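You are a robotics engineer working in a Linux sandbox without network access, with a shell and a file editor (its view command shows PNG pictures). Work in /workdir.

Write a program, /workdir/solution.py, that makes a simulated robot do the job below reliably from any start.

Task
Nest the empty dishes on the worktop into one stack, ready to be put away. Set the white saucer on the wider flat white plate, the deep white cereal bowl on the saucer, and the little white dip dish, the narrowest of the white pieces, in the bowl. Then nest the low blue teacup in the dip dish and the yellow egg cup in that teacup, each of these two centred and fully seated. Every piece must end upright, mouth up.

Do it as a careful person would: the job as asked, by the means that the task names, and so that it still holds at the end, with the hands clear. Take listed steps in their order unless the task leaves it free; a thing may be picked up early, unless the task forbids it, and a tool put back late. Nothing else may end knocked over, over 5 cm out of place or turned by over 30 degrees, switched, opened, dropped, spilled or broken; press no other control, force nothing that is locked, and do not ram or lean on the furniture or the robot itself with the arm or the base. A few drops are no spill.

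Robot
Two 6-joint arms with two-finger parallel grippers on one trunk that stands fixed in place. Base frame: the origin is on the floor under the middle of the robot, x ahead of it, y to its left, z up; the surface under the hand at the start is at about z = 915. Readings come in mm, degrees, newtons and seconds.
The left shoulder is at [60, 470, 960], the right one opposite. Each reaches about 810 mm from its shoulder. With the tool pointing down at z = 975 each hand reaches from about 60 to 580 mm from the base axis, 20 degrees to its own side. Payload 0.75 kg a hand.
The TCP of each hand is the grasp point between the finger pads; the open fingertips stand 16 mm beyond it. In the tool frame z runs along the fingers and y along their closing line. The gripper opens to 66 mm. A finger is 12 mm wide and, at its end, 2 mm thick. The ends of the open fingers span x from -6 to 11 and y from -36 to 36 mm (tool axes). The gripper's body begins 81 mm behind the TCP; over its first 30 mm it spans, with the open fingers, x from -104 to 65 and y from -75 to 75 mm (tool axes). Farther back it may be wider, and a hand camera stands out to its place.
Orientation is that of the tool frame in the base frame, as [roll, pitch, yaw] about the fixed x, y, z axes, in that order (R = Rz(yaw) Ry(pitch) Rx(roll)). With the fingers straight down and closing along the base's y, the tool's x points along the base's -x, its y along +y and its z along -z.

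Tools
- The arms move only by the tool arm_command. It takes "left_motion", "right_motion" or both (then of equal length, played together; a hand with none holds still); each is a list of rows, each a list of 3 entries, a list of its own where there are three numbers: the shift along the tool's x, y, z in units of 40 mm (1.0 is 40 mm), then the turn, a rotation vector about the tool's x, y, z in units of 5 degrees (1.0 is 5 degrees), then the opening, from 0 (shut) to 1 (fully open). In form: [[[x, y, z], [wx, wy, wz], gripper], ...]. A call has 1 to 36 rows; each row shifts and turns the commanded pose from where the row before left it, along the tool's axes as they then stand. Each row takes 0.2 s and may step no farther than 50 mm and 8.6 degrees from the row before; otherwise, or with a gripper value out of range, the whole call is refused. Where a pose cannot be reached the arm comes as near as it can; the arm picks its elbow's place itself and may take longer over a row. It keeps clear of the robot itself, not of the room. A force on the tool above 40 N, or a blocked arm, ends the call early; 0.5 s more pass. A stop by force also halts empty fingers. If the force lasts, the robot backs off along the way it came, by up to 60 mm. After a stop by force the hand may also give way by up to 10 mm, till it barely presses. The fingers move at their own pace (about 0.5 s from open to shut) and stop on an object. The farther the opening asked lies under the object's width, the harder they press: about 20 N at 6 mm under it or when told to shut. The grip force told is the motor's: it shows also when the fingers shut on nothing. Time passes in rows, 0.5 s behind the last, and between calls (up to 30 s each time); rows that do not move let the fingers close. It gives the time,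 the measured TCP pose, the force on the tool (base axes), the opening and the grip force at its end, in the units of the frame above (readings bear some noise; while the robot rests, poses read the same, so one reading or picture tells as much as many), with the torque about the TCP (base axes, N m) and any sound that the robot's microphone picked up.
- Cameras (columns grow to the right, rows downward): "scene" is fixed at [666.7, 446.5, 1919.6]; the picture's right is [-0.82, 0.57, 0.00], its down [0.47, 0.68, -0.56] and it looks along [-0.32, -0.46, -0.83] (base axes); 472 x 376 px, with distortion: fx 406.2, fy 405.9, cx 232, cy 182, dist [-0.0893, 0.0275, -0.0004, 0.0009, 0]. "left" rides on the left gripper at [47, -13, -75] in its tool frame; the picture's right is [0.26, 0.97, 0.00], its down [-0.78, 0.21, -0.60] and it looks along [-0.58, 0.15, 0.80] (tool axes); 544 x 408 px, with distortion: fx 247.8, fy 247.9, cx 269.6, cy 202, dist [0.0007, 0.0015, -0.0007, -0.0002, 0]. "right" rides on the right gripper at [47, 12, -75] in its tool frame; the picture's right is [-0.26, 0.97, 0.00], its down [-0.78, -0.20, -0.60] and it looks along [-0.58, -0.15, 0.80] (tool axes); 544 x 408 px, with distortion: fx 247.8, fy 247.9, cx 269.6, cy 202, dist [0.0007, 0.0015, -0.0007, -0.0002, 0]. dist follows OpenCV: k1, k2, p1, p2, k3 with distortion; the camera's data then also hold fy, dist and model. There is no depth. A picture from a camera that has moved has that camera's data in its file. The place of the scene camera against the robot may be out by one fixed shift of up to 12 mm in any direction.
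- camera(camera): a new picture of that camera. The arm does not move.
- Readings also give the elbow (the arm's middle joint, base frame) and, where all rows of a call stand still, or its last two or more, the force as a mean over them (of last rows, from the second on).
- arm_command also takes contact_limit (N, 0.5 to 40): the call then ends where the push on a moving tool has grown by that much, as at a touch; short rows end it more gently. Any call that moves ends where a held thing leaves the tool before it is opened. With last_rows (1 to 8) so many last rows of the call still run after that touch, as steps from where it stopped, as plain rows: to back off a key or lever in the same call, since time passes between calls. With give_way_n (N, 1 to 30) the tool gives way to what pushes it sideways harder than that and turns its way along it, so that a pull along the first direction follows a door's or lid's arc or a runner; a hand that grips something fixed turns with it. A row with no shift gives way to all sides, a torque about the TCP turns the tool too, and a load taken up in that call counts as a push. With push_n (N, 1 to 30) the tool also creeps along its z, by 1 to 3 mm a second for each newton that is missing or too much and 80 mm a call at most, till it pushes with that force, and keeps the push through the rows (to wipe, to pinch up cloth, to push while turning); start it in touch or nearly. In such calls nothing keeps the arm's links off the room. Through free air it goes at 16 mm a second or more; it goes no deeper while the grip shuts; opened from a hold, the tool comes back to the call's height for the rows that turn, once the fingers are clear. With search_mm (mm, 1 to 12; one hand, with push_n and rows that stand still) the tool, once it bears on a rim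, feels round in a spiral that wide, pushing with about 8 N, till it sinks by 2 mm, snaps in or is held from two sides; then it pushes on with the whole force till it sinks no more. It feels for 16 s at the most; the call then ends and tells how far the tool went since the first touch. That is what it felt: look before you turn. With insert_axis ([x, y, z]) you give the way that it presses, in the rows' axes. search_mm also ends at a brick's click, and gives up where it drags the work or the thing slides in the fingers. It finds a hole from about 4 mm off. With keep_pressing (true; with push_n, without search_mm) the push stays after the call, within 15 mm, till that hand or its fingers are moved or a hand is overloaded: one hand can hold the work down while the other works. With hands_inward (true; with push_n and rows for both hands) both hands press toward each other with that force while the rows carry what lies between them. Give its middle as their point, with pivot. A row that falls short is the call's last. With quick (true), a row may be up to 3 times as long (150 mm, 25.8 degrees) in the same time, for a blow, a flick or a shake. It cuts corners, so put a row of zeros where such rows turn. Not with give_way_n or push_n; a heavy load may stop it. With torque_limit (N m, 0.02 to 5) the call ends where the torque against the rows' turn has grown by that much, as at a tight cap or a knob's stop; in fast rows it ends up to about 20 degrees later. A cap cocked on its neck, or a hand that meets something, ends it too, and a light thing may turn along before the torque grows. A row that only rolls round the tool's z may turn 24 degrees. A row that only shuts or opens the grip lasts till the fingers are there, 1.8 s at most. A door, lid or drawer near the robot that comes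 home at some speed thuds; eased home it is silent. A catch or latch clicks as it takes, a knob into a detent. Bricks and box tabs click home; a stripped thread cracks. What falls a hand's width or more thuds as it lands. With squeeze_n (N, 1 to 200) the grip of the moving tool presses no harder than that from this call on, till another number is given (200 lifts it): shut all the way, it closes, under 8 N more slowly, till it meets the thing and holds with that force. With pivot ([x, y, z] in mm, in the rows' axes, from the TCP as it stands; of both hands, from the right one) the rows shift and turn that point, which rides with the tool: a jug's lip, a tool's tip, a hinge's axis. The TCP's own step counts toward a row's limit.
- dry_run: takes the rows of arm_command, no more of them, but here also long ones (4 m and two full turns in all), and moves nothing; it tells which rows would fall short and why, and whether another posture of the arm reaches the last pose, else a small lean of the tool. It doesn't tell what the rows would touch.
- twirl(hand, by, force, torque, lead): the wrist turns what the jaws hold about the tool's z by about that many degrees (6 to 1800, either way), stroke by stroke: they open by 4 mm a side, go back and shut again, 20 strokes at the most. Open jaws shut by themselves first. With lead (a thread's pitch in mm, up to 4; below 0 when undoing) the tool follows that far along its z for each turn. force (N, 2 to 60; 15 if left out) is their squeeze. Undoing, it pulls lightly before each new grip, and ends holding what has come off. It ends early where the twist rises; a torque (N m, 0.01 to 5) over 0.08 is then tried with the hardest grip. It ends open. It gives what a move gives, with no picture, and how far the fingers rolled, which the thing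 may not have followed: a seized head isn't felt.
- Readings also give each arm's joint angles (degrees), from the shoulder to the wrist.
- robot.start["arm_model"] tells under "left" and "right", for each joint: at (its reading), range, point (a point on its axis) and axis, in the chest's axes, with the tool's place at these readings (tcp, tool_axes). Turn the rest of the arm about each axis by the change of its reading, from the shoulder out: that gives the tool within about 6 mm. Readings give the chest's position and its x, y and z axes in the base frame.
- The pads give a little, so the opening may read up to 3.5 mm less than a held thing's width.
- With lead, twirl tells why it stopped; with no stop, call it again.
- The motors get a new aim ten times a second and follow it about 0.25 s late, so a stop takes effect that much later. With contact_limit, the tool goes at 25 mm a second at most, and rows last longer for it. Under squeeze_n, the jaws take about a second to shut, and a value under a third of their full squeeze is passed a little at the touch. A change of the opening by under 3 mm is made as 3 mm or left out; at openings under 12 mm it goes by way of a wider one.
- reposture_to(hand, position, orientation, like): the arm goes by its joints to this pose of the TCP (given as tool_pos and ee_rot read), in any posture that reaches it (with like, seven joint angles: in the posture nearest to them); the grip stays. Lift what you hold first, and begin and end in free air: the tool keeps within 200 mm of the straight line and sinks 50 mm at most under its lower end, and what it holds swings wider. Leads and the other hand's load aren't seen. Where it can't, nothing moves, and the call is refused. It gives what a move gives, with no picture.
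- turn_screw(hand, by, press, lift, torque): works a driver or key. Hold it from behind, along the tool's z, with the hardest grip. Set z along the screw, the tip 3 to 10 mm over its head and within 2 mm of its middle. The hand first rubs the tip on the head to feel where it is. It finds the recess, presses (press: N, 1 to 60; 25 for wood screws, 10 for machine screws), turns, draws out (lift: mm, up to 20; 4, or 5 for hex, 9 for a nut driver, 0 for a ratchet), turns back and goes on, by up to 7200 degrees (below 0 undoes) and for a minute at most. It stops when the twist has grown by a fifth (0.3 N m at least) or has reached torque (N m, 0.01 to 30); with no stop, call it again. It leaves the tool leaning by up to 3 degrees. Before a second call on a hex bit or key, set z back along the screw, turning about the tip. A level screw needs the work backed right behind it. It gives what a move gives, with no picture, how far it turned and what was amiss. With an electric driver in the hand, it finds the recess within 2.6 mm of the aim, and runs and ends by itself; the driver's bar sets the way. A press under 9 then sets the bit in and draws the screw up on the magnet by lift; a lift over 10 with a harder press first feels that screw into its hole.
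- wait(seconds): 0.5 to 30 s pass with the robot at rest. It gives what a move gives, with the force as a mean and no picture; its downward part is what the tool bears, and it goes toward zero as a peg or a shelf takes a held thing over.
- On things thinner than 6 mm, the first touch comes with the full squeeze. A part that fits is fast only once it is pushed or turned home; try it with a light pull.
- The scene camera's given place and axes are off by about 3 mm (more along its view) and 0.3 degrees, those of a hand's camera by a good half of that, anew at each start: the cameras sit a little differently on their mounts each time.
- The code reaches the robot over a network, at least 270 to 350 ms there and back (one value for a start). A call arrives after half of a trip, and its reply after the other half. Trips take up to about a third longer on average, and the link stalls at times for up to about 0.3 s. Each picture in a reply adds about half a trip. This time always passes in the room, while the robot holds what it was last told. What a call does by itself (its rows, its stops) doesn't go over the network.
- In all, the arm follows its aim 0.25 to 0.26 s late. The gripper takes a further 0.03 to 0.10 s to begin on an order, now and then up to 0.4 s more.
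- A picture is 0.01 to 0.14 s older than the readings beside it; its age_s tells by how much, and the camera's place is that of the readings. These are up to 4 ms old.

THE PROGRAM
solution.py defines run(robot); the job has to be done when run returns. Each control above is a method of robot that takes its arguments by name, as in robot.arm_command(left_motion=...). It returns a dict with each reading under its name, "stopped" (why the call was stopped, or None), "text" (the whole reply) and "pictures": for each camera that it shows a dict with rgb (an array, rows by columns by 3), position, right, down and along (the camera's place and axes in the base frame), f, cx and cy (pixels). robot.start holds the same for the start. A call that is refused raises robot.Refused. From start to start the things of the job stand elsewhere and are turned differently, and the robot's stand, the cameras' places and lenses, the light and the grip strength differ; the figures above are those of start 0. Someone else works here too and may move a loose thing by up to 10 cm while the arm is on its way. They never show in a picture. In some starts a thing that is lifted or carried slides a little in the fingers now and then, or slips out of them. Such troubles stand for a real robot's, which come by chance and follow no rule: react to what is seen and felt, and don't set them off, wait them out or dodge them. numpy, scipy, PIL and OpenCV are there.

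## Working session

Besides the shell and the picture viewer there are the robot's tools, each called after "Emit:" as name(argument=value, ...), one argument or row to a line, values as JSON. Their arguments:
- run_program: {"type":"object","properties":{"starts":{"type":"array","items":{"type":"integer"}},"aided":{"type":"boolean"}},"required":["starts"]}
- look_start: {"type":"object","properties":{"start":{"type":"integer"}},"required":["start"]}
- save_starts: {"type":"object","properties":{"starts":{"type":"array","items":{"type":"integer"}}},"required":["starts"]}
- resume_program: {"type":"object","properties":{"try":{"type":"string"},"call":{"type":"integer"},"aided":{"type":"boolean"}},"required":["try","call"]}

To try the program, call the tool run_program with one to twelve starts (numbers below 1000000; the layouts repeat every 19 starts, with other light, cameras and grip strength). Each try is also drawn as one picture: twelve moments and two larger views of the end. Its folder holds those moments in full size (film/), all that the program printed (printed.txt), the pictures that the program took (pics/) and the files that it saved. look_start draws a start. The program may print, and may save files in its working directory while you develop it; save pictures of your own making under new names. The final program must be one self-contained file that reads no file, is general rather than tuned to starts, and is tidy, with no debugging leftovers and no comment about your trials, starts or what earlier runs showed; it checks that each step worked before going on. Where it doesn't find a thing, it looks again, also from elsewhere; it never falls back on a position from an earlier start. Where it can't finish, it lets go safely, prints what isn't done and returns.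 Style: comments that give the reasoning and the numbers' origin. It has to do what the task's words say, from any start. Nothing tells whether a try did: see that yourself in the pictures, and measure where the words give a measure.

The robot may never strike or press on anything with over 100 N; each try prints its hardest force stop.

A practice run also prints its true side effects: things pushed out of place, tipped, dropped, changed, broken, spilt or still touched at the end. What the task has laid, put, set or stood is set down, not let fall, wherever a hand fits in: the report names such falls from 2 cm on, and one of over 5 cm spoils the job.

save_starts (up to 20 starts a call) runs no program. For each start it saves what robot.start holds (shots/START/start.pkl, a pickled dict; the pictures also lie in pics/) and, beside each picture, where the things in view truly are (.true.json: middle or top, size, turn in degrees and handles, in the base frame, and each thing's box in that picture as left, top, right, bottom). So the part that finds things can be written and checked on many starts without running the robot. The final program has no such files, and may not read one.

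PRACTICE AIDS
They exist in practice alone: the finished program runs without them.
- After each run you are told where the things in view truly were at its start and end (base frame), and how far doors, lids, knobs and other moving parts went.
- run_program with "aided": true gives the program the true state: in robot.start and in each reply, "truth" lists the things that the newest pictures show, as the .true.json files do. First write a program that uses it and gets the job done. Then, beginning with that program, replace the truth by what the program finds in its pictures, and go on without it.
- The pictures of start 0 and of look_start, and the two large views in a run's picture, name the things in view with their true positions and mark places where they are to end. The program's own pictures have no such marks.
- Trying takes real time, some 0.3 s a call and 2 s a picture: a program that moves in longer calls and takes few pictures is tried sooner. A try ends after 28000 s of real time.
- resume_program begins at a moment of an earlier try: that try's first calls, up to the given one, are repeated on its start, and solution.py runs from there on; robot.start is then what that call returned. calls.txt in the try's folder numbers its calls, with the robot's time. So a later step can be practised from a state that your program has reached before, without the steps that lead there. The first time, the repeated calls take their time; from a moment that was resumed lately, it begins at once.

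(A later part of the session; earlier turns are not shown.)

```bash
kill -- -$(cat /tmp/bash_jobs.1000/3579f30929f5/pid) 2>/dev/null; cd /workdir; wc -l src/*; cat src/a_model.py
```

```text
  252 src/a_model.py
  348 src/b_vision.py
  226 src/c_arm.py
  323 src/d_plan.py
  341 src/e_job.py
 1490 total
"""Nest the dishes on the worktop into one stack.

Every dish is a body of revolution of known size, so its outline in a picture gives its place and
tilt against that camera.  The scene camera gives first guesses.  The picking hand's own camera
guides the pinch, because the hands truly lie some millimetres and degrees off their readings.
The other hand then watches the stack and the carried dish together, so that the dish is centred
and levelled by what is seen, however it has come to sit in the grip.  Each dish that has been let
go is measured from two sides, and is taken up again if it does not sit.

Units are mm and degrees; poses are 4 x 4 matrices in the base frame, postures six joint angles.
"""
from collections import Counter
from contextlib import suppress
from copy import copy
from dataclasses import dataclass, field, replace
from functools import cached_property
from itertools import islice, product

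import cv2
import numpy as np
from numpy.linalg import inv
from scipy.linalg import block_diag
from scipy.ndimage import gaussian_filter1d
from scipy.spatial.transform import Rotation

TABLE = 915.0  # the worktop's height, as given; each close look corrects the hand against it
X_AXIS, Y_AXIS, UP = np.eye(3)
FLAT = np.array([1.0, 1.0, 0.0])


class Setback(Exception):
    """A step has not worked; the job makes things safe and tries it again."""


class Lost(Exception):
    """The job cannot go on."""


# ---------------------------------------------------------------- geometry

def length(v):
    return np.linalg.norm(v, axis=-1)


def unit(v):
    return v / (length(v)[..., None] + 1e-12)


def turn(vectors):
    """Rotation matrices of rotation vectors."""
    return Rotation.from_rotvec(np.radians(vectors).reshape(-1, 3)).as_matrix().reshape(*np.shape(vectors), 3)


def about(axis, angles):
    return turn(np.multiply.outer(angles, axis))


def turn_vector(M):
    return np.degrees(Rotation.from_matrix(M[:3, :3]).as_rotvec())


def swing(a, b):
    """Rotation vector that takes direction a to direction b by the shortest way."""
    normal = np.cross(a, b)
    return unit(normal) * np.degrees(np.arctan2(length(normal), a @ b))


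def wrap(angle):
    return (angle + 180) % 360 - 180


def heading(v):
    return np.degrees(np.arctan2(v[..., 1], v[..., 0]))


def frame(R, p):
    M = np.zeros(np.broadcast_shapes(np.shape(R)[:-2], np.shape(p)[:-1]) + (4, 4))
    M[..., :3, :3], M[..., :3, 3], M[..., 3, 3] = R, p, 1
    return M


def apply(M, points):
    return points @ M[:3, :3].T + M[:3, 3]


def shifted(M, v):
    return frame(M[..., :3, :3], M[..., :3, 3] + v)


def turned_about(point, vector):
    R = turn(vector)
    return frame(R, point - R @ point)


def circle(radius, z, count=96):
    a = np.linspace(0, 2 * np.pi, count, endpoint=False)
    return np.c_[radius * np.cos(a), radius * np.sin(a), np.full(count, z)]


def grid(half_x, half_y, step, heights=(0,)):
    xs, ys = (np.arange(-int(h / step), int(h / step) + 1) * step for h in (half_x, half_y))
    return np.stack(np.meshgrid(xs, ys, heights), -1).reshape(-1, 3).astype(float)


def doubt_of(across, height, tilt):
    """A doubt is the covariance of a shift in x, y, z and a tilt about x and y, for a dish its own x and y."""
    return np.diag([across, across, height, tilt, tilt]) ** 2.0


# ---------------------------------------------------------------- the dishes

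WHITE, BLUE, YELLOW = range(3)


@dataclass(frozen=True)
class Grip:
    """How a dish is held."""
    tips: tuple      # (radius, height) of the point between the fingertips, in the dish's cross-section
    lean: float      # of the fingers, outward from the vertical
    slope: float     # of their way in and out, likewise
    pitch: tuple     # most turn about the closing line: within the stack, and on the bare worktop
    approach: float  # opening on the way in
    release: float   # opening that frees the dish within the stack
    least: float     # a narrower grip has lost the dish
    sag: float = 0   # by which the dish hangs where the fingers cannot lie along its wall


@dataclass(frozen=True, eq=False)
class Shape:
    """A dish's measures, read off side views against its overall size."""
    name: str
    colour: int
    wall: tuple        # outer (radius, height) points of the convex part, up to the rim
    floor: float       # height at which the next dish stands in it
    usual: float       # share of its edges that a good picture bears out; a wrong place gets half that
    lip: float = 0     # the rim's thickness, where its inner edge shows
    ring: tuple = ()   # (radius, height) of one more circle that shows: floor ring or foot
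    handle: float = 0  # how far a handle reaches from the axis
    leeway: float = 0  # how far off the middle of the dish under it it may stand
    tipped: float = 0  # its tilt when it lies on its side; the flat dishes and the bowl right themselves
    grip: Grip = None

    @property
    def radius(self):
        return max(r for r, _ in self.wall)

    @property
    def height(self):
        return self.wall[-1][1]

    @property
    def extent(self):
        return max(self.radius, self.handle)


# All but the egg cup are wider than the jaws' 66 mm, so their wall is pinched.  The fingers are
# wedges: their backs slope by 23 degrees, and that decides what room they need in the stack.
PLATE = Shape("plate", WHITE, ((60, 0), (85, 10), (100, 18.5), (99, 20)), floor=6, usual=0.9)
# The saucer's wall rises at only 28 degrees.  The fingers come 40 degrees over the worktop, so that
# the lower one fits between saucer and plate; the saucer hangs, and the plate levels it again.
SAUCER = Shape("saucer", WHITE, ((34, 0), (45, 4), (62, 11.5), (75, 18.5), (74, 20)), floor=6, usual=0.85,
               ring=(30.3, 5.7), leeway=14, grip=Grip((56, 15.5), 50, 64, (0, 0), 24, 15, 0.4, sag=20))
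BOWL = Shape("bowl", WHITE, ((34, 0), (38, 8), (53, 20), (65, 35), (71.4, 51), (74.8, 66.5), (74, 68)), floor=8,
             usual=0.72, lip=3.5, ring=(32.5, 10), leeway=11, grip=Grip((69, 46), 17, 14, (36, 48), 34, 32, 1))
# The bowl leaves no room for leaning fingers, so the dip dish hangs from steep ones.
DIP_DISH = Shape("dip dish", WHITE, ((24, 0), (33, 8), (40, 18), (42.5, 28.7), (41.5, 30)), floor=8, usual=0.8,
                 lip=3, leeway=11, grip=Grip((38.5, 17), 5, 3, (24, 48), 28, 16, 0.6, sag=10))
TEACUP = Shape("teacup", BLUE, ((22, 0), (24, 5), (32, 18), (38.7, 29), (41, 40), (43, 61), (42, 62)), floor=7,
               usual=0.66, lip=2.5, handle=69, leeway=13, tipped=58, grip=Grip((40.3, 45), 8, 5, (36, 48), 30, 24, 1))
# The egg cup is held across its bowl, near the rim, which comes to stand 7 mm over the teacup's.
EGG_CUP = Shape("egg cup", YELLOW, ((11, 27), (18, 31), (22.5, 37), (24, 45), (25, 61), (24, 62)), floor=32,
                usual=0.75, lip=2.5, ring=(21, 1.5), leeway=7, tipped=86, grip=Grip((0, 46), 0, 0, (36, 68), 66, 56, 35))
ORDER = (PLATE, SAUCER, BOWL, DIP_DISH, TEACUP, EGG_CUP)

# How far a dish may be from where it is thought to be, against those that it is seen with.
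ON_TABLE = doubt_of(0.1, 0.1, 0.1)
IN_STACK = doubt_of(1, 0.4, 0.5)
NUDGED = doubt_of(3, 0.6, 1)
ASKEW = doubt_of(5, 4, 6)
CARRIED = doubt_of(10, 9, 6)
FALLEN = doubt_of(30, 10, 10)


@dataclass(frozen=True, eq=False)
class Dish:
    shape: Shape
    foot: np.ndarray
    axis: np.ndarray = field(default_factory=lambda: UP)
    doubt: np.ndarray = field(default_factory=lambda: ON_TABLE)  # of the rim's middle
    match: float = 0  # share of the visible edges that the last pictures bore out, against the usual
    seen: float = 0   # share of its edges that were visible in them

    @cached_property
    def pose(self):
        """Tilted from upright by the shortest way, so that bearings on the rim keep their meaning."""
        return frame(about(about(UP, heading(self.axis)) @ Y_AXIS, self.tilt), self.foot)

    @property
    def top(self):
        return self.foot + self.axis * self.shape.height

    @property
    def middle(self):
        return (self.foot + self.top) / 2

    @property
    def tilt(self):
        return np.degrees(np.arctan2(length(self.axis[:2]), self.axis[2]))

    @property
    def spread(self):
        return np.sqrt(self.doubt.diagonal()[:2].max())

    @property
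    def plain(self):
        """Whether enough of it showed for its place to be trusted."""
        return self.seen > 0.35 and self.match > 0.7

    @property
    def lowest(self):
        """Height of the lowest point, which for a tilted dish is under its foot's middle."""
        rings = self.shape.wall + ((self.shape.ring,) if self.shape.ring else ())
        sine = length(self.axis[:2])
        return self.foot[2] + min(min(z * self.axis[2] - r * sine for r, z in rings), 0)

    @property
    def settled(self):
        """The dish at rest on the bare worktop, in the way that is nearest to this one."""
        return self.at_rest(heading(self.axis) if self.shape.tipped and self.tilt > 45 else None)

    def at_rest(self, bearing):
        """The dish on the bare worktop under its middle: on its side with the mouth at a bearing, or else upright."""
        axis = UP if bearing is None else about(UP, bearing) @ about(Y_AXIS, self.shape.tipped) @ UP
        dish = Dish(self.shape, self.middle - axis * self.shape.height / 2, axis)
        veering = np.r_[0, 0, 0, 8 * dish.pose[2, :2]]  # one that lies may point some degrees to either side
        return replace(dish.stepped(UP * (TABLE - dish.lowest)), doubt=ON_TABLE + np.outer(veering, veering))

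    def moved(self, M):
        return replace(self, foot=apply(M, self.foot), axis=M[:3, :3] @ self.axis)

    def stepped(self, shift, tilt=(0, 0)):
        axis = self.pose[:3, :3] @ turn([*tilt, 0]) @ UP if any(tilt) else self.axis
        return replace(self, axis=axis, foot=self.top + shift - axis * self.shape.height)

    def skin(self):
        """Points of the outer surface as spheres of no size, for clearance tests."""
        shape = self.shape
        rings = [(shape.wall[0][0], 0), *shape.wall[1:], (shape.extent, shape.height * (0.4 if shape.handle else 1))]
        points = apply(self.pose, np.vstack([circle(r, z, 12) for r, z in rings]))
        return np.c_[points, np.zeros(len(points))]
```

```bash
cd /workdir; cat src/b_vision.py
```

```text
# ---------------------------------------------------------------- seeing

BINS = 16  # edge directions told apart in the coarse search


class View:
    """One picture, made ready for finding dishes in it."""

    def __init__(self, picture, scale=1.0):
        self.picture, self.scale, self.focal = picture, scale, picture["f"] * scale
        axes = np.array([picture["right"], picture["down"], picture["along"]]).T
        self.pose = frame(axes, picture["position"])
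        self.pivot, self.doubt = self.eye, doubt_of(30, 6, 0.2)  # of the camera's pose against what it sees
        rgb = cv2.resize(picture["rgb"].astype(np.float32), None, fx=scale, fy=scale, interpolation=cv2.INTER_AREA)
        grey = rgb.mean(2)
        self.rows, self.columns = grey.shape
        # The pale worktop fills much of each picture: it sets exposure and white balance.
        level = np.percentile(grey, 80)
        white = np.median(rgb[(grey > 0.8 * min(level, 240)) & (grey < 250)], axis=0)
        rgb *= white.mean() / white
        blue = (rgb[..., 2] - rgb[..., :2].mean(2)) / level
        # Each channel is scaled so that a slope of 1 per pixel is an edge just over the grain.
        self.channels = [(c / grain).astype(np.float32) for c, grain in
                         ((grey / level, 0.008), (np.maximum(blue, 0), 0.02), (np.maximum(-blue, 0), 0.03))]
        # The robot is dark and colourless; nothing is known of what lies behind it.
        dark = (cv2.GaussianBlur(grey, (0, 0), 1.2) < 0.45 * level) & (abs(cv2.GaussianBlur(blue, (0, 0), 1.5)) < 0.05)
        dark = cv2.morphologyEx(dark.astype(np.uint8), cv2.MORPH_OPEN, np.ones((5, 5), np.uint8))
        self.blind = cv2.dilate(dark, np.ones((7, 7), np.uint8)).astype(bool)
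        self.blind[:3] = self.blind[-3:] = self.blind[:, :3] = self.blind[:, -3:] = True
        self.maps = {}

    @property
    def eye(self):
        return self.pose[:3, 3]

    def moved(self, M):
        view = copy(self)
        view.pose, view.pivot = M @ self.pose, apply(M, self.pivot)
        return view

    def shifted(self, v):
        return self.moved(shifted(np.eye(4), v))

    def project(self, points):
        local = (points - self.eye) @ self.pose[:3, :3]
        depth = np.maximum(local[..., 2], 1.0)
        x, y = local[..., 0] / depth, local[..., 1] / depth
        k1, k2, p1, p2, k3 = self.picture["dist"]
        r2 = np.minimum(x * x + y * y, 2.5)  # the polynomial holds only as far as the corners
        k = 1 + r2 * (k1 + r2 * (k2 + r2 * k3))
        u = self.picture["f"] * (x * k + 2 * p1 * x * y + p2 * (r2 + 2 * x * x)) + self.picture["cx"]
        v = self.picture["fy"] * (y * k + p1 * (r2 + 2 * y * y) + 2 * p2 * x * y) + self.picture["cy"]
        return np.clip((np.stack([u, v], -1) + 0.5) * self.scale - 0.5, -3000, 3000)

    def index(self, pixels):
        whole = np.rint(pixels).astype(int)
        return np.clip(whole[..., 1], 0, self.rows - 1), np.clip(whole[..., 0], 0, self.columns - 1)

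    def shows(self, point, border=0):
        u, v = self.project(point)
        return -border < u < self.columns + border and -border < v < self.rows + border

    def edge_maps(self, channel):
        """For each direction, how far each pixel is more of a falling edge than its surroundings."""
        if channel not in self.maps:
            image = self.channels[channel]
            # Taking off the broad blur leaves sharp edges and drops soft shadows.
            gy, gx = np.gradient(cv2.GaussianBlur(image, (0, 0), 1) - cv2.GaussianBlur(image, (0, 0), 4))
            maps = []
            for c, s, _ in circle(1, 0, BINS).astype(np.float32):
                edge = np.tanh(np.maximum(-(gx * c + gy * s) - abs(gy * c - gx * s), 0))
                edge = cv2.GaussianBlur(edge, (0, 0), 1.2)
                maps.append((edge - cv2.blur(edge, (21, 21))) * ~self.blind)
            self.maps[channel] = np.array(maps)
        return self.maps[channel]

    def outline(self, dish):
        """The points of the dish that make its silhouette."""
        points = apply(dish.pose, np.vstack([circle(r, z) for r, z in dish.shape.wall]))
        rays = points - self.eye
        ahead = unit(rays.mean(0))
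        across = unit(np.cross(ahead, self.pose[:3, 1]))
        flat = np.c_[rays @ across, rays @ np.cross(ahead, across)] / np.maximum(rays @ ahead, 1)[:, None]
        return points[cv2.convexHull(flat.astype(np.float32), returnPoints=False).ravel()]

    def behind(self, points, dish):
        """Which points fall on the dish's silhouette, or within 3 pixels of it."""
        hull = self.project(self.outline(dish)).astype(np.float32)
        return np.array([cv2.pointPolygonTest(hull, p, True) > -3 for p in self.project(points).tolist()], bool)

    def under_rim(self, points, dish):
        """Which points in the dish are hidden by its near wall."""
        local, eye = apply(inv(dish.pose), points), apply(inv(dish.pose), self.eye)
        rise = dish.shape.height - local[:, 2]
        at_rim = local + (eye - local) * (rise / np.maximum(eye[2] - local[:, 2], 1e-3))[:, None]
        return (rise > 0) & (length(at_rim[:, :2]) > dish.shape.radius - 6)

    def trace(self, loop, spacing):
        """Points spaced evenly in the picture along a closed curve, and its outward normals there."""
        loop = np.vstack([loop, loop[:1]])
        pixels = self.project(loop)
        inside = np.clip(pixels, -60, [self.columns + 60, self.rows + 60])
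        arc = np.r_[0, np.cumsum(length(np.diff(inside, axis=0)) + 1e-6)]
        marks = np.linspace(0, arc[-1], max(int(arc[-1] / spacing), 16), endpoint=False)
        before, points, after = (np.stack([np.interp((marks + d) % arc[-1], arc, c) for c in loop.T], 1)
                                 for d in (-1.5, 0, 1.5))
        along = unit(self.project(after) - self.project(before))
        sense = np.sign(np.sum(pixels[:-1, 0] * pixels[1:, 1] - pixels[:-1, 1] * pixels[1:, 0]))
        return points, sense * np.c_[along[:, 1], -along[:, 0]]

    def edges(self, dish, company, spacing=3):
        """The edges that the dish should show: points, normals, weights and channels; then its weight if it stood alone.

        The two weights are for a channel that falls along the normal and for one that
        rises.  A lip catches more light than what lies on either side of it, as a rule.
        """
        shape, to_dish = dish.shape, inv(dish.pose)
        eye = apply(to_dish, self.eye)
        from_above = eye[2] > shape.height + 8
        parts = []

        def near(points):
            return unit(apply(to_dish, points)[:, :2]) @ eye[:2] > 0.6 * shape.radius

        def add(points, normals, keep, weights, channel):
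            count = len(points[keep])
            parts.append((points[keep], normals[keep], np.tile(weights, (count, 1)), np.full(count, channel)))

        points, normals = self.trace(self.outline(dish), spacing)
        if shape.colour == WHITE:
            add(points, normals, slice(None), (1, 0.6), WHITE)
        else:  # the cups are pale inside, and their far lip is too thin to show colour
            lip = (apply(to_dish, points)[:, 2] > shape.height - 1.5) & from_above
            add(points, normals, ~lip, (1, 0), shape.colour)
            add(points, normals, lip, (0.3, 0.6), WHITE)
        if shape.lip and from_above:
            inner = apply(dish.pose, circle(shape.radius - shape.lip, shape.height - 0.5))
            points, normals = self.trace(inner, spacing)
            add(points, -normals, near(points), (1, 0), shape.colour)
            if shape.colour == WHITE:
                add(points, -normals, ~near(points), (0.6, 0), WHITE)
        if shape.ring:
            points, normals = self.trace(apply(dish.pose, circle(*shape.ring)), spacing)
            if shape.colour == WHITE:
                add(points, normals, ~self.under_rim(points, dish), (0.5, 0.3), WHITE)
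            else:
                footward = normals @ (self.project(dish.foot) - self.project(dish.top)) > 0
                add(points, normals, footward & ~self.behind(points, dish), (1, 0), shape.colour)
        points, normals, weights, channels = (np.concatenate(p) for p in zip(*parts))
        keep = np.ones(len(points), bool)
        for other in company:
            if other.shape is not shape and length((other.foot - dish.foot)[:2]) < other.shape.radius + shape.radius:
                keep &= ~(self.behind if other.foot[2] > dish.foot[2] else self.under_rim)(points, other)
        return points[keep], normals[keep], weights[keep], channels[keep], weights.max(1).sum()

    def scan(self, dishes, shifts, company):
        """Mean edge evidence for the dishes, moved together by each of these small shifts."""
        evidence, total = np.zeros(len(shifts)), 1e-9
        size = max(np.ptp(self.project(self.outline(d)), axis=0).max() for d in dishes)
        for dish in dishes:
            points, normals, weights, channels, _ = self.edges(dish, company, np.clip(size / 14, 3, 15))
            way = np.rint(np.arctan2(normals[:, 1], normals[:, 0]) / (2 * np.pi) * BINS).astype(int)
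            rows, columns = self.index(self.project(points + shifts[:, None]))
            for channel in set(channels):
                m, maps = channels == channel, self.edge_maps(channel)
                falling, rising = (maps[(way[m] + k) % BINS, rows[:, m], columns[:, m]] for k in (0, BINS // 2))
                evidence += np.maximum(falling * weights[m, 0], rising * weights[m, 1]).sum(1)
            total += weights.max(1).sum()
        return evidence / total

    def search(self, dishes, half_x, half_y, half_z=0, company=(), count=4):
        """The likeliest shifts of a group of dishes, best first."""
        middle = dishes[0].top
        distance = length(middle - self.eye)
        pixel = distance / self.focal
        # Where the height is in doubt too, the plane that is searched is tipped toward the camera.
        plane = turn(swing(UP, (self.eye - middle) * [half_z ** 2, half_z ** 2, half_x ** 2])).T
        # An outline keeps its form over a patch of about a tenth of its distance.
        step = 1.7 * pixel
        patch = grid(*[min(0.06 * distance, half_x)] * 2, step, (-half_z, 0, half_z) if half_z > 5 else (0,))
        pitch = np.ptp(patch[:, 0]) + step
        shifts, evidence, patch = [np.zeros((1, 3))], [np.zeros(1)], patch @ plane
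        for cell in grid(half_x + 0.4 * pitch, half_y + 0.4 * pitch, pitch) @ plane:
            if self.shows(middle + cell, border=dishes[0].shape.radius / pixel):
                there = [d.stepped(cell) for d in dishes]
                shifts.append(cell + patch)
                evidence.append(self.scan(there, patch, [*there, *(d for d in company if d not in dishes)]))
        shifts, evidence, best = np.vstack(shifts), np.concatenate(evidence), []
        for _ in range(count):
            best.append(shifts[evidence.argmax()])
            evidence[length(shifts - best[-1]) < 7 * pixel] = -1
        return best

    def measure(self, dish, company, reach):
        """Find the true edge within `reach` pixels of each expected one.

        Returns the points, the pixels by which each mm in x, y, z moves their edge, the offsets and
        the strengths; then the weight of the edges that are borne out, visible and expected.
        """
        points, normals, weights, channels, expected = self.edges(dish, company)
        pixels = self.project(points)
        free = ~self.blind[self.index(pixels)]
        points, normals, weights, channels, pixels = (a[free] for a in (points, normals, weights, channels, pixels))
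        if not len(points):
            return points, points, np.zeros(0), np.zeros(0), (0, 0, expected)
        steps = np.arange(-int(2 * reach) - 12, int(2 * reach) + 13) / 2
        lines = pixels[:, None] + steps[:, None] * normals[:, None]
        along = np.c_[-normals[:, 1], normals[:, 0]][:, None]
        profiles = np.zeros(lines.shape[:2])
        for channel, k in product(set(channels), range(-2, 3)):  # a mean along the edge quiets the grain
            m = channels == channel
            profiles[m] += cv2.remap(self.channels[channel], (lines + k * along)[m].astype(np.float32), None,
                                     cv2.INTER_LINEAR, borderMode=cv2.BORDER_REPLICATE) / 5
        sharp, broad = (gaussian_filter1d(profiles, s, axis=1, order=1) for s in (1.6, 8))
        fall = (2 * (broad - sharp) * ~self.blind[self.index(lines)])[:, 11:-11]
        left, size, right = abs(fall[:, :-2]), abs(fall[:, 1:-1]), abs(fall[:, 2:])
        steps = steps[12:-12]
        strength = ((size >= left) & (size > right)) * np.tanh(0.6 * size ** 2)
        strength *= np.where(fall[:, 1:-1] > 0, weights[:, :1], weights[:, 1:])
        best = np.arange(len(points)), (strength * np.exp(-(steps / reach) ** 2)).argmax(1)
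        # The top of a parabola through the peak gives the fraction of a step.
        fraction = (right - left)[best] / np.maximum((2 * size - left - right)[best], 1e-9)
        offsets, strength = steps[best[1]] + 0.25 * np.clip(fraction, -1, 1), strength[best]
        rates = ((self.project(points + 0.1 * np.eye(3)[:, None]) - pixels) * normals).sum(2).T / 0.1
        hits = strength * np.exp(-(offsets / 1.2) ** 2)
        # A cup has to show its colour, for its pale lip alone could be any white rim.
        borne_out = min(hits.sum(), 3 * hits[channels == dish.shape.colour].sum())
        return points, rates, offsets, strength, (borne_out, weights.max(1).sum(), expected)

    def bare(self, spots, radius, dishes):
        """Which spots of the worktop show no edge of anything within this radius, the known dishes aside."""
        sharp, broad = (cv2.GaussianBlur(self.channels[WHITE], (0, 0), s) for s in (1, 2))
        busy = (abs(sharp - broad) > 3).astype(np.uint8)
        for dish in dishes:
            hull = cv2.convexHull(self.project(dish.skin()[:, :3]).astype(np.int32))
            cv2.polylines(cv2.fillConvexPoly(busy, hull, 0), [hull], True, 0, thickness=16)
        patch = grid(radius, radius, 4)
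        return (busy | self.blind)[self.index(self.project(spots[:, None] + patch[length(patch) < radius]))].mean(1) < 0.05

    def handle_bearing(self, cup):
        """Where the cup's handle points: the bearing whose loop is blue, or else hidden behind the cup."""
        loop = np.array([[50, 0, 54], [58, 0, 54], [64, 0, 48], [65.5, 0, 40], [61, 0, 30], [52, 0, 23], [44, 0, 19]])
        bearings, scores = np.arange(0, 360, 5), []
        for bearing in bearings:
            points = apply(cup.pose, loop @ about(UP, bearing).T)
            at = self.index(self.project(points))
            blue = np.clip(self.channels[BLUE][at] / 4, 0, 1)
            scores.append(np.where(self.behind(points, cup) | self.blind[at], 0.4, blue).mean())
        return bearings[gaussian_filter1d(scores, 1.5, mode="wrap").argmax()]


@dataclass(frozen=True)
class Sighting:
    """Dishes that stand together, and the pictures that show them.

    The dishes are the datum: it is the cameras that are moved to fit, and each dish only within its doubt.
    """
    views: list
    dishes: list
    doubt: np.ndarray = None  # that the fit leaves of the last camera's pose

    @property
    def rating(self):
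        """How well the pictures bear out the dishes; each counts by how much of it is in sight."""
        return sum(d.match * d.seen for d in self.dishes) / max(sum(d.seen for d in self.dishes), 0.4)

    def sure(self, least=0.7):
        """Whether the group is there, and above all its last dish."""
        last = self.dishes[-1]
        return self.rating > least and last.match > least - 0.1 and last.seen > 0.15

    def shifted(self, v):
        return replace(self, views=[view.shifted(v) for view in self.views], dishes=[d.stepped(v) for d in self.dishes])

    def as_from(self, view):
        """The dishes, where they are if the last camera stands where it was thought to."""
        return self.shifted((view.eye - self.views[-1].eye) * FLAT).dishes

    def joined(self, earlier):
        """This sighting and an earlier one as one, starting with the last dish where their lines of sight cross."""
        *others, last = self.dishes
        points = np.array([last.top, earlier.dishes[-1].top])
        rays = unit(points - [self.views[-1].eye, earlier.views[-1].eye])
        across = np.eye(3) - 0.99 * rays[:, None] * rays[..., None]  # the rest settles lines that are all but parallel
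        crossing = np.linalg.solve(across.sum(0), (across @ points[..., None]).sum(0)).ravel()
        return Sighting(earlier.views + self.views, [*others, last.stepped(crossing - last.top)]).fitted(4)

    def stepped(self, steps):
        views = [view.moved(shifted(turned_about(view.pivot, [*step[3:], 0]), step[:3]))
                 for view, step in zip(self.views, steps)]
        return Sighting(views, [d.stepped(step[:3], step[3:]) for d, step in zip(self.dishes, steps[len(views):])])

    def fitted(self, widest=5):
        """Cameras and dishes, fitted to the edges by robust least squares within an ever narrower band."""
        def motion(points, rates, pivot, axes):
            return np.c_[rates, np.radians(np.cross(points - pivot, rates)) @ axes[:3, :2]]

        prior = inv(block_diag(*(thing.doubt for thing in self.views + self.dishes)))
        x = np.zeros(len(prior))
        for reach in (*np.geomspace(widest, 2, int(widest / 2) + 3), 2, 2):
            now, rows, tallies = self.stepped(x.reshape(-1, 5)), [], np.zeros((len(self.dishes), 3))
            for (v, view), (i, dish) in product(enumerate(now.views), enumerate(now.dishes)):
                points, rates, offsets, strength, tally = view.measure(dish, now.dishes, reach)
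                J = np.zeros((len(points), len(x) // 5, 5))
                J[:, v] = -motion(points, rates, view.pivot, np.eye(3))
                J[:, len(now.views) + i] = motion(points, rates, dish.top, dish.pose)
                rows.append((J.reshape(-1, len(x)), offsets, strength))
                tallies[i] += tally
            J, offsets, strength = (np.concatenate(r) for r in zip(*rows))
            step = np.zeros(len(x))
            for _ in range(4):
                # Neighbouring points err together, so each counts as less sure than it is.
                w = strength / (1 + ((offsets - J @ step) / (0.3 * reach)) ** 2) / (0.8 * reach) ** 2
                doubt = inv(J.T @ (J * w[:, None]) + prior)
                step = doubt @ (J.T @ (w * offsets) - prior @ x)
            x += step
        now, last = self.stepped(x.reshape(-1, 5)), slice(5 * len(self.views) - 5, 5 * len(self.views))
        dishes = [replace(d, match=borne_out / max(visible, 10) / d.shape.usual, seen=visible / max(expected, 1))
                  for d, (borne_out, visible, expected) in zip(now.dishes, tallies)]
        return Sighting(now.views, dishes, doubt[last, last])


def best_of(sightings):
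    return max(sightings, key=lambda sighting: sighting.rating)


def ways_to_lie(dishes):
    """All the ways in which a group may be found: a cup by itself upright or lying any way, others as they are."""
    if not dishes[0].shape.tipped:
        return [dishes]
    return [[dishes[0].at_rest(bearing)] for bearing in (None, *range(0, 360, 20))]


def locate(view, dishes, half):
    """Find a group of dishes within `half` mm of where it is thought to be, then each doubtful one in it."""
    firm = [d for d in dishes if d.spread < 6]
    shifts = view.search(firm, half, half, min(half / 2, 8) * (half < 60), dishes, 3 if half > 15 else 1)
    found = best_of(Sighting([view.shifted(-shift)], dishes).fitted() for shift in shifts)
    for i, dish in reversed(list(enumerate(dishes))):
        # A dish that others hide would only be drawn to their edges.
        if dish.spread > 2 and (dish is dishes[-1] or found.dishes[i].seen > 0.35):
            shifts = found.views[0].search([dish], *[4 * dish.spread] * 2, 0, found.dishes, 1 + int(dish.spread / 5))
            others = (replace(found, dishes=[*found.dishes[:i], dish.stepped(shift), *found.dishes[i + 1:]])
                      for shift in shifts if length(dish.top + shift - found.dishes[i].top) > 2)
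            found = best_of([found, *(other.fitted(4) for other in others)])
    return found
```

```bash
cd /workdir; cat src/c_arm.py
```

```text
# ---------------------------------------------------------------- the arms

UPPER_ARM, FOREARM, HAND = 305.9, 300.0, 200.0  # between the axes in arm_model
CRANK = 11.31    # the upper arm leans this far forward when the shoulder reads zero
# The joints' friction reads as a force of 11.5 N over the sine of half the elbow's bend.  With the wrist
# this far from the shoulder, that is 37 N; a straighter arm would be stopped at 40 N in free air.
LONGEST = 576.0
FULL_OPENING = 66.0
TIPS = np.array([0, 0, 16.0])                            # the fingertips in the tool frame
FLANGE = np.array([[0, 0, 1], [0, 1, 0], [-1, 0, 0.0]])  # tool axes when all wrist joints read zero
DOWNWARD = np.diag([-1.0, 1, -1])                        # tool axes with the fingers straight down
# The joints' ranges in arm_model, less a margin, and short of the stretched elbow and of the straight
# wrist, where the arm loses a freedom.  Work is planned well inside, to leave room for corrections.
END_STOPS = np.array([[-170, -100, 41, -170, 8, -170], [170, 67, 175, 170, 124, 170]])
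PLANNED = np.array([[-140, -90, 47, -140, 14, -158], [140, 62, 162, 140, 120, 158]])
# A joint moves only once its command leads it by about this much, and gravity adds to the lead.
# Both are taken from commands against readings, the friction a quarter short so as not to overshoot.
FRICTION = np.array([0.1, 0.1, 0.5, 0.1, 0.25, 0.1])
FRICTION_BY_REACH = np.array([0, 0.002, 0, 0, 0, 0])  # the shoulder's grows with its load: per mm out to the wrist
SAG = np.array([[-1, -3, -2.5, -2, -2, -2], [1, 1, 1.5, 2, 2, 2]])
OFFSETS = np.diag([1.5, 1.5, 1.5, 2.5, 1.5, 2.5]) ** 2  # covariance of the joints' errors: the told 2 to 6 degrees in all
LASTING = 0.96  # the share of those errors that is left from one look to the next, as posture and load change
# Spheres (x, y, z, radius) in the tool frame.  A finger, as measured in the other hand's pictures,
# with y from its inner face; then from the given spans the rail, the camera, the motor and the wrist.
FINGER = np.array([(0, 1, 13, 3), (0, 4, 0, 7), (7, 9, -20, 9), (-7, 9, -20, 9), (13, 13, -45, 13), (-13, 13, -45, 13)])
BODY = np.array([(0, y, -96, 17) for y in (-60, -30, 0, 30, 60)]
                + [(48, 0, -85, 18), (-45, 0, -115, 25), (-78, 0, -112, 28), (0, 0, -135, 35), (0, 0, -195, 42)])


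def strain(postures):
    """How awkward postures are: zero when easy, infinite outside the planned ranges."""
    margins = np.minimum(postures - PLANNED[0], PLANNED[1] - postures) / [20, 15, 20, 40, 20, 30]
    return np.where((margins < 0).any(-1), np.inf, (np.maximum(1 - margins, 0) ** 2).sum(-1))


def subdivided(postures, step):
    """The way through these postures, with no joint turning by more than a step at a time."""
    parts = [np.linspace(a, b, int(abs(b - a).max() / step) + 2)[1:] for a, b in zip(postures, postures[1:])]
    return np.vstack([postures[0], *parts])


def carried(poses, spheres):
    """Spheres of the tool frame, in the base frame at each of these poses."""
    centres = spheres[:, :3] @ poses[..., :3, :3].swapaxes(-1, -2) + poses[..., None, :3, 3]
    return np.concatenate([centres, np.broadcast_to(spheres[:, 3:], (*centres.shape[:-1], 1))], -1)


def apart(spheres, others):
    """The least distance of each set of spheres from these others."""
    return (length(spheres[..., None, :3] - others[:, :3]) - spheres[..., 3:] - others[:, 3]).min((-1, -2))


class Arm:
    """One arm.  Its methods deal in true postures and poses, as far as the hand's camera has shown them."""

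    def __init__(self, robot, side):
        self.robot, self.side = robot, side
        self.read(robot.start)
        self.shoulder = np.add(robot.start["chest position"], robot.start["arm_model"][side]["point"][1])
        self.rest = self.joints(frame(DOWNWARD, self.shoulder + [190, 0, 215]))  # high over the top's edge
        self.mount = inv(self.reading) @ View(robot.start["pictures"][side]).pose
        self.offsets = np.zeros(6)  # of the true joint angles from their readings
        self.doubt = OFFSETS
        self.command = None         # the posture that the next row starts from, where that is known
        self.play = np.zeros(6)     # the part of each joint's lead that friction takes
        self.opening = FULL_OPENING
        self.load = None            # the held dish, in the tool frame

    def read(self, reply):
        self.width, self.angles = reply[self.side + "_grip_width"], reply[self.side + "_joint angles"]
        R = Rotation.from_euler("xyz", reply[self.side + "_ee_rot"], degrees=True).as_matrix()
        self.reading = frame(R, reply[self.side + "_tool_pos"])

    @property
    def holding(self):
        return self.load is not None and self.width >= self.load.shape.grip.least

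    @property
    def posture(self):
        return self.joints(self.reading) + self.offsets

    @property
    def pose(self):
        return self.tool(self.posture)

    @property
    def eye(self):
        return (self.pose @ self.mount)[:3, 3]

    def chain(self, postures):
        """Where elbow and wrist are in these postures, and the tool's poses."""
        q = np.moveaxis(postures, -1, 0)
        R = about(UP, q[0])
        elbow = self.shoulder + R @ about(Y_AXIS, q[1] + CRANK) @ UP * UPPER_ARM
        R = R @ about(Y_AXIS, q[1] + q[2] - 90)
        wrist = elbow + R @ X_AXIS * FOREARM
        R = R @ about(X_AXIS, q[3]) @ about(Y_AXIS, q[4]) @ about(X_AXIS, q[5]) @ FLANGE
        return elbow, wrist, frame(R, wrist + R @ UP * HAND)

    def tool(self, postures):
        return self.chain(postures)[2]

    def joints(self, poses):
        """The elbow-up postures that put the tool at these poses, or stretch the arm toward them."""
        way = poses[..., :3, 3] - HAND * poses[..., :3, 2] - self.shoulder
        span = np.clip(length(way), 60, UPPER_ARM + FOREARM - 1)
        at_shoulder, at_elbow = np.degrees(np.arccos([
            (UPPER_ARM ** 2 + span ** 2 - FOREARM ** 2) / (2 * UPPER_ARM * span),
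            (UPPER_ARM ** 2 + FOREARM ** 2 - span ** 2) / (2 * UPPER_ARM * FOREARM)]))
        yaw = heading(way)
        shoulder = np.degrees(np.arccos(unit(way)[..., 2])) - at_shoulder - CRANK
        elbow = 180 - at_elbow + CRANK
        W = about(Y_AXIS, 90 - shoulder - elbow) @ about(UP, -yaw) @ poses[..., :3, :3] @ FLANGE.T
        wrist = (np.arctan2(W[..., 1, 0], -W[..., 2, 0]), np.arccos(np.clip(W[..., 0, 0], -1, 1)),
                 np.arctan2(W[..., 0, 1], W[..., 0, 2]))
        return np.stack([yaw, shoulder, elbow, *np.degrees(wrist)], -1)

    def eased(self, poses, most=15):
        """These poses, with the hand leant toward the shoulder by up to so many degrees where they are out of reach."""
        way, fingers = poses[..., :3, 3] - self.shoulder, poses[..., :3, 2]
        cosines = (length(way) ** 2 + HAND ** 2 - LONGEST ** 2) / (2 * HAND * length(way)), (unit(way) * fingers).sum(-1)
        allowed, angle = np.degrees(np.arccos(np.clip(cosines, -1, 1)))
        lean = unit(np.cross(fingers, way)) * np.clip(angle - allowed, 0, most)[..., None]
        return frame(turn(lean) @ poses[..., :3, :3], poses[..., :3, 3])

    def nudged(self, postures, shifts):
        """The postures that shift the tool like this, as far as the joints allow."""
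        change = wrap(self.joints(self.eased(shifted(self.tool(postures), shifts))) - postures)
        return np.clip(postures + change, *(END_STOPS + [[2], [-2]]))

    def spheres(self, postures, opening=FULL_OPENING, load=None):
        """The load, the fingers, the gripper's body and the arm in these postures, as spheres."""
        elbow, wrist, poses = self.chain(postures)
        finger = FINGER + [0, opening / 2, 0, 0]
        hand = np.vstack([*([load.skin()] if load else []), finger, finger * [1, -1, 1, 1], BODY])
        links = np.stack([(self.shoulder + elbow) / 2, *np.linspace(elbow, wrist, 5)[:-1]], -2)
        return np.concatenate([carried(poses, hand), np.insert(links, 3, 45, -1)], -2)

    def send(self, commands=()):
        """Command these postures, a row or more to each; with none, only the fingers move."""
        if self.command is None:  # rows are steps, so the pose that they start from has to be pinned
            self.command, self.play = self.joints(self.reading), np.zeros(6)
            rotation = Rotation.from_matrix(self.reading[:3, :3]).as_euler("xyz", degrees=True)
            self.robot.reposture_to(hand=self.side, position=self.reading[:3, 3].tolist(),
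                                    orientation=rotation.tolist(), like=self.angles)
        postures = subdivided([self.command, *(commands if len(commands) else [self.command])], 4)
        poses = self.tool(postures)
        rows = []
        for step in inv(poses[:-1]) @ poses[1:]:
            shift, twist = step[:3, 3], turn_vector(step)
            count = int(max(length(shift) / 45, length(twist) / 8)) + 1
            for i in range(count):
                rows.append([(shift @ turn(twist * i / count) / count / 40).tolist(), (twist / count / 5).tolist(),
                             self.opening / FULL_OPENING])
        self.command = None
        for first in range(0, len(rows), 36):
            reply = self.robot.arm_command(**{self.side + "_motion": rows[first:first + 36]})
            self.read(reply)
            short = [key for key in reply if key.startswith(self.side + " hand") and len(commands)]
            if reply["stopped"] or short:
                raise Setback(reply["stopped"] or short[0])
            if self.load and not self.holding:
                raise Setback(f"the {self.load.shape.name} has slipped out")
        self.command = postures[-1]

    def follow(self, postures):
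        """Pass through these postures, leading each joint by what gravity and friction take from it.

        The lead is bounded, so a hand that is held up presses only lightly.
        """
        if self.command is None:
            self.send()
        sag = np.clip(self.command - self.joints(self.reading) - self.play, *SAG)
        commands = []
        for before, q in zip([self.posture, *postures], postures):
            friction = FRICTION + FRICTION_BY_REACH * length((self.chain(q)[1] - self.shoulder) * FLAT)
            self.play = np.clip(self.play + 6 * (q - before), -friction, friction)
            commands.append(np.clip(q - self.offsets + sag + self.play, *END_STOPS))
        self.send(commands)

    def open_to(self, opening, steps=1):
        for between in np.linspace(self.opening, opening, steps + 1)[1:]:
            self.opening = float(between)
            self.send()

    def reach(self, goal, within=1.0, tries=5, step=8):
        """Go straight to a pose, adding again and again what the soft joints leave; returns what is left."""
        goal = self.eased(goal)
        for tried in range(tries + 1):
            pose = self.pose
            way, twist = goal[:3, 3] - pose[:3, 3], turn_vector(goal @ inv(pose))
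            if max(length(way), length(twist)) < within or tried == tries:
                return length(way)
            shares = np.linspace(0, 1, int(max(length(way) / step, length(twist) / 3)) + 2)[1:, None]
            postures = self.joints(frame(turn(twist * shares) @ pose[:3, :3], pose[:3, 3] + way * shares))
            self.follow(self.posture + wrap(postures - self.posture))

    def picture(self, doubt, scale=1.0):
        """A new picture, placed where the camera is believed to be."""
        view = View(self.robot.camera(camera=self.side)["pictures"][self.side], scale)
        self.reading = view.pose @ inv(self.mount)
        view.pose, view.pivot, view.doubt = self.pose @ self.mount, self.pose[:3, 3], doubt
        return view

    def learn(self, found):
        """Revise the joints' offsets by this hand's picture of some dishes; a step of a Kalman filter.

        The picture gives height and tilt against the worktop.  Across it the dishes are known only
        roughly; returns the shift that takes them to where this hand finds them.
        """
        def miss(posture, point):
            M = self.tool(posture) @ self.mount @ inv(view.pose)
            return np.r_[apply(M, point) - point, swing(UP, M[:3, 2])[:2]]

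        view, spot = found.views[-1], found.dishes[0].foot
        self.offsets, self.doubt = LASTING * self.offsets, OFFSETS + LASTING ** 2 * (self.doubt - OFFSETS)
        posture = self.posture
        now = miss(posture, view.pivot)
        J = np.array([miss(posture + nudge, view.pivot) - now for nudge in np.eye(6)]).T
        # A dish that is far from where it was has been moved, and says nothing about the hand's place.
        noise = found.doubt + doubt_of(10 if length(miss(posture, spot)[:2]) < 35 else 1000, 1, 0.4)
        gain = self.doubt @ J.T @ inv(J @ self.doubt @ J.T + noise)
        self.offsets, self.doubt = self.offsets - gain @ now, self.doubt - gain @ J @ self.doubt
        return miss(self.posture, spot)[:3] * FLAT
```

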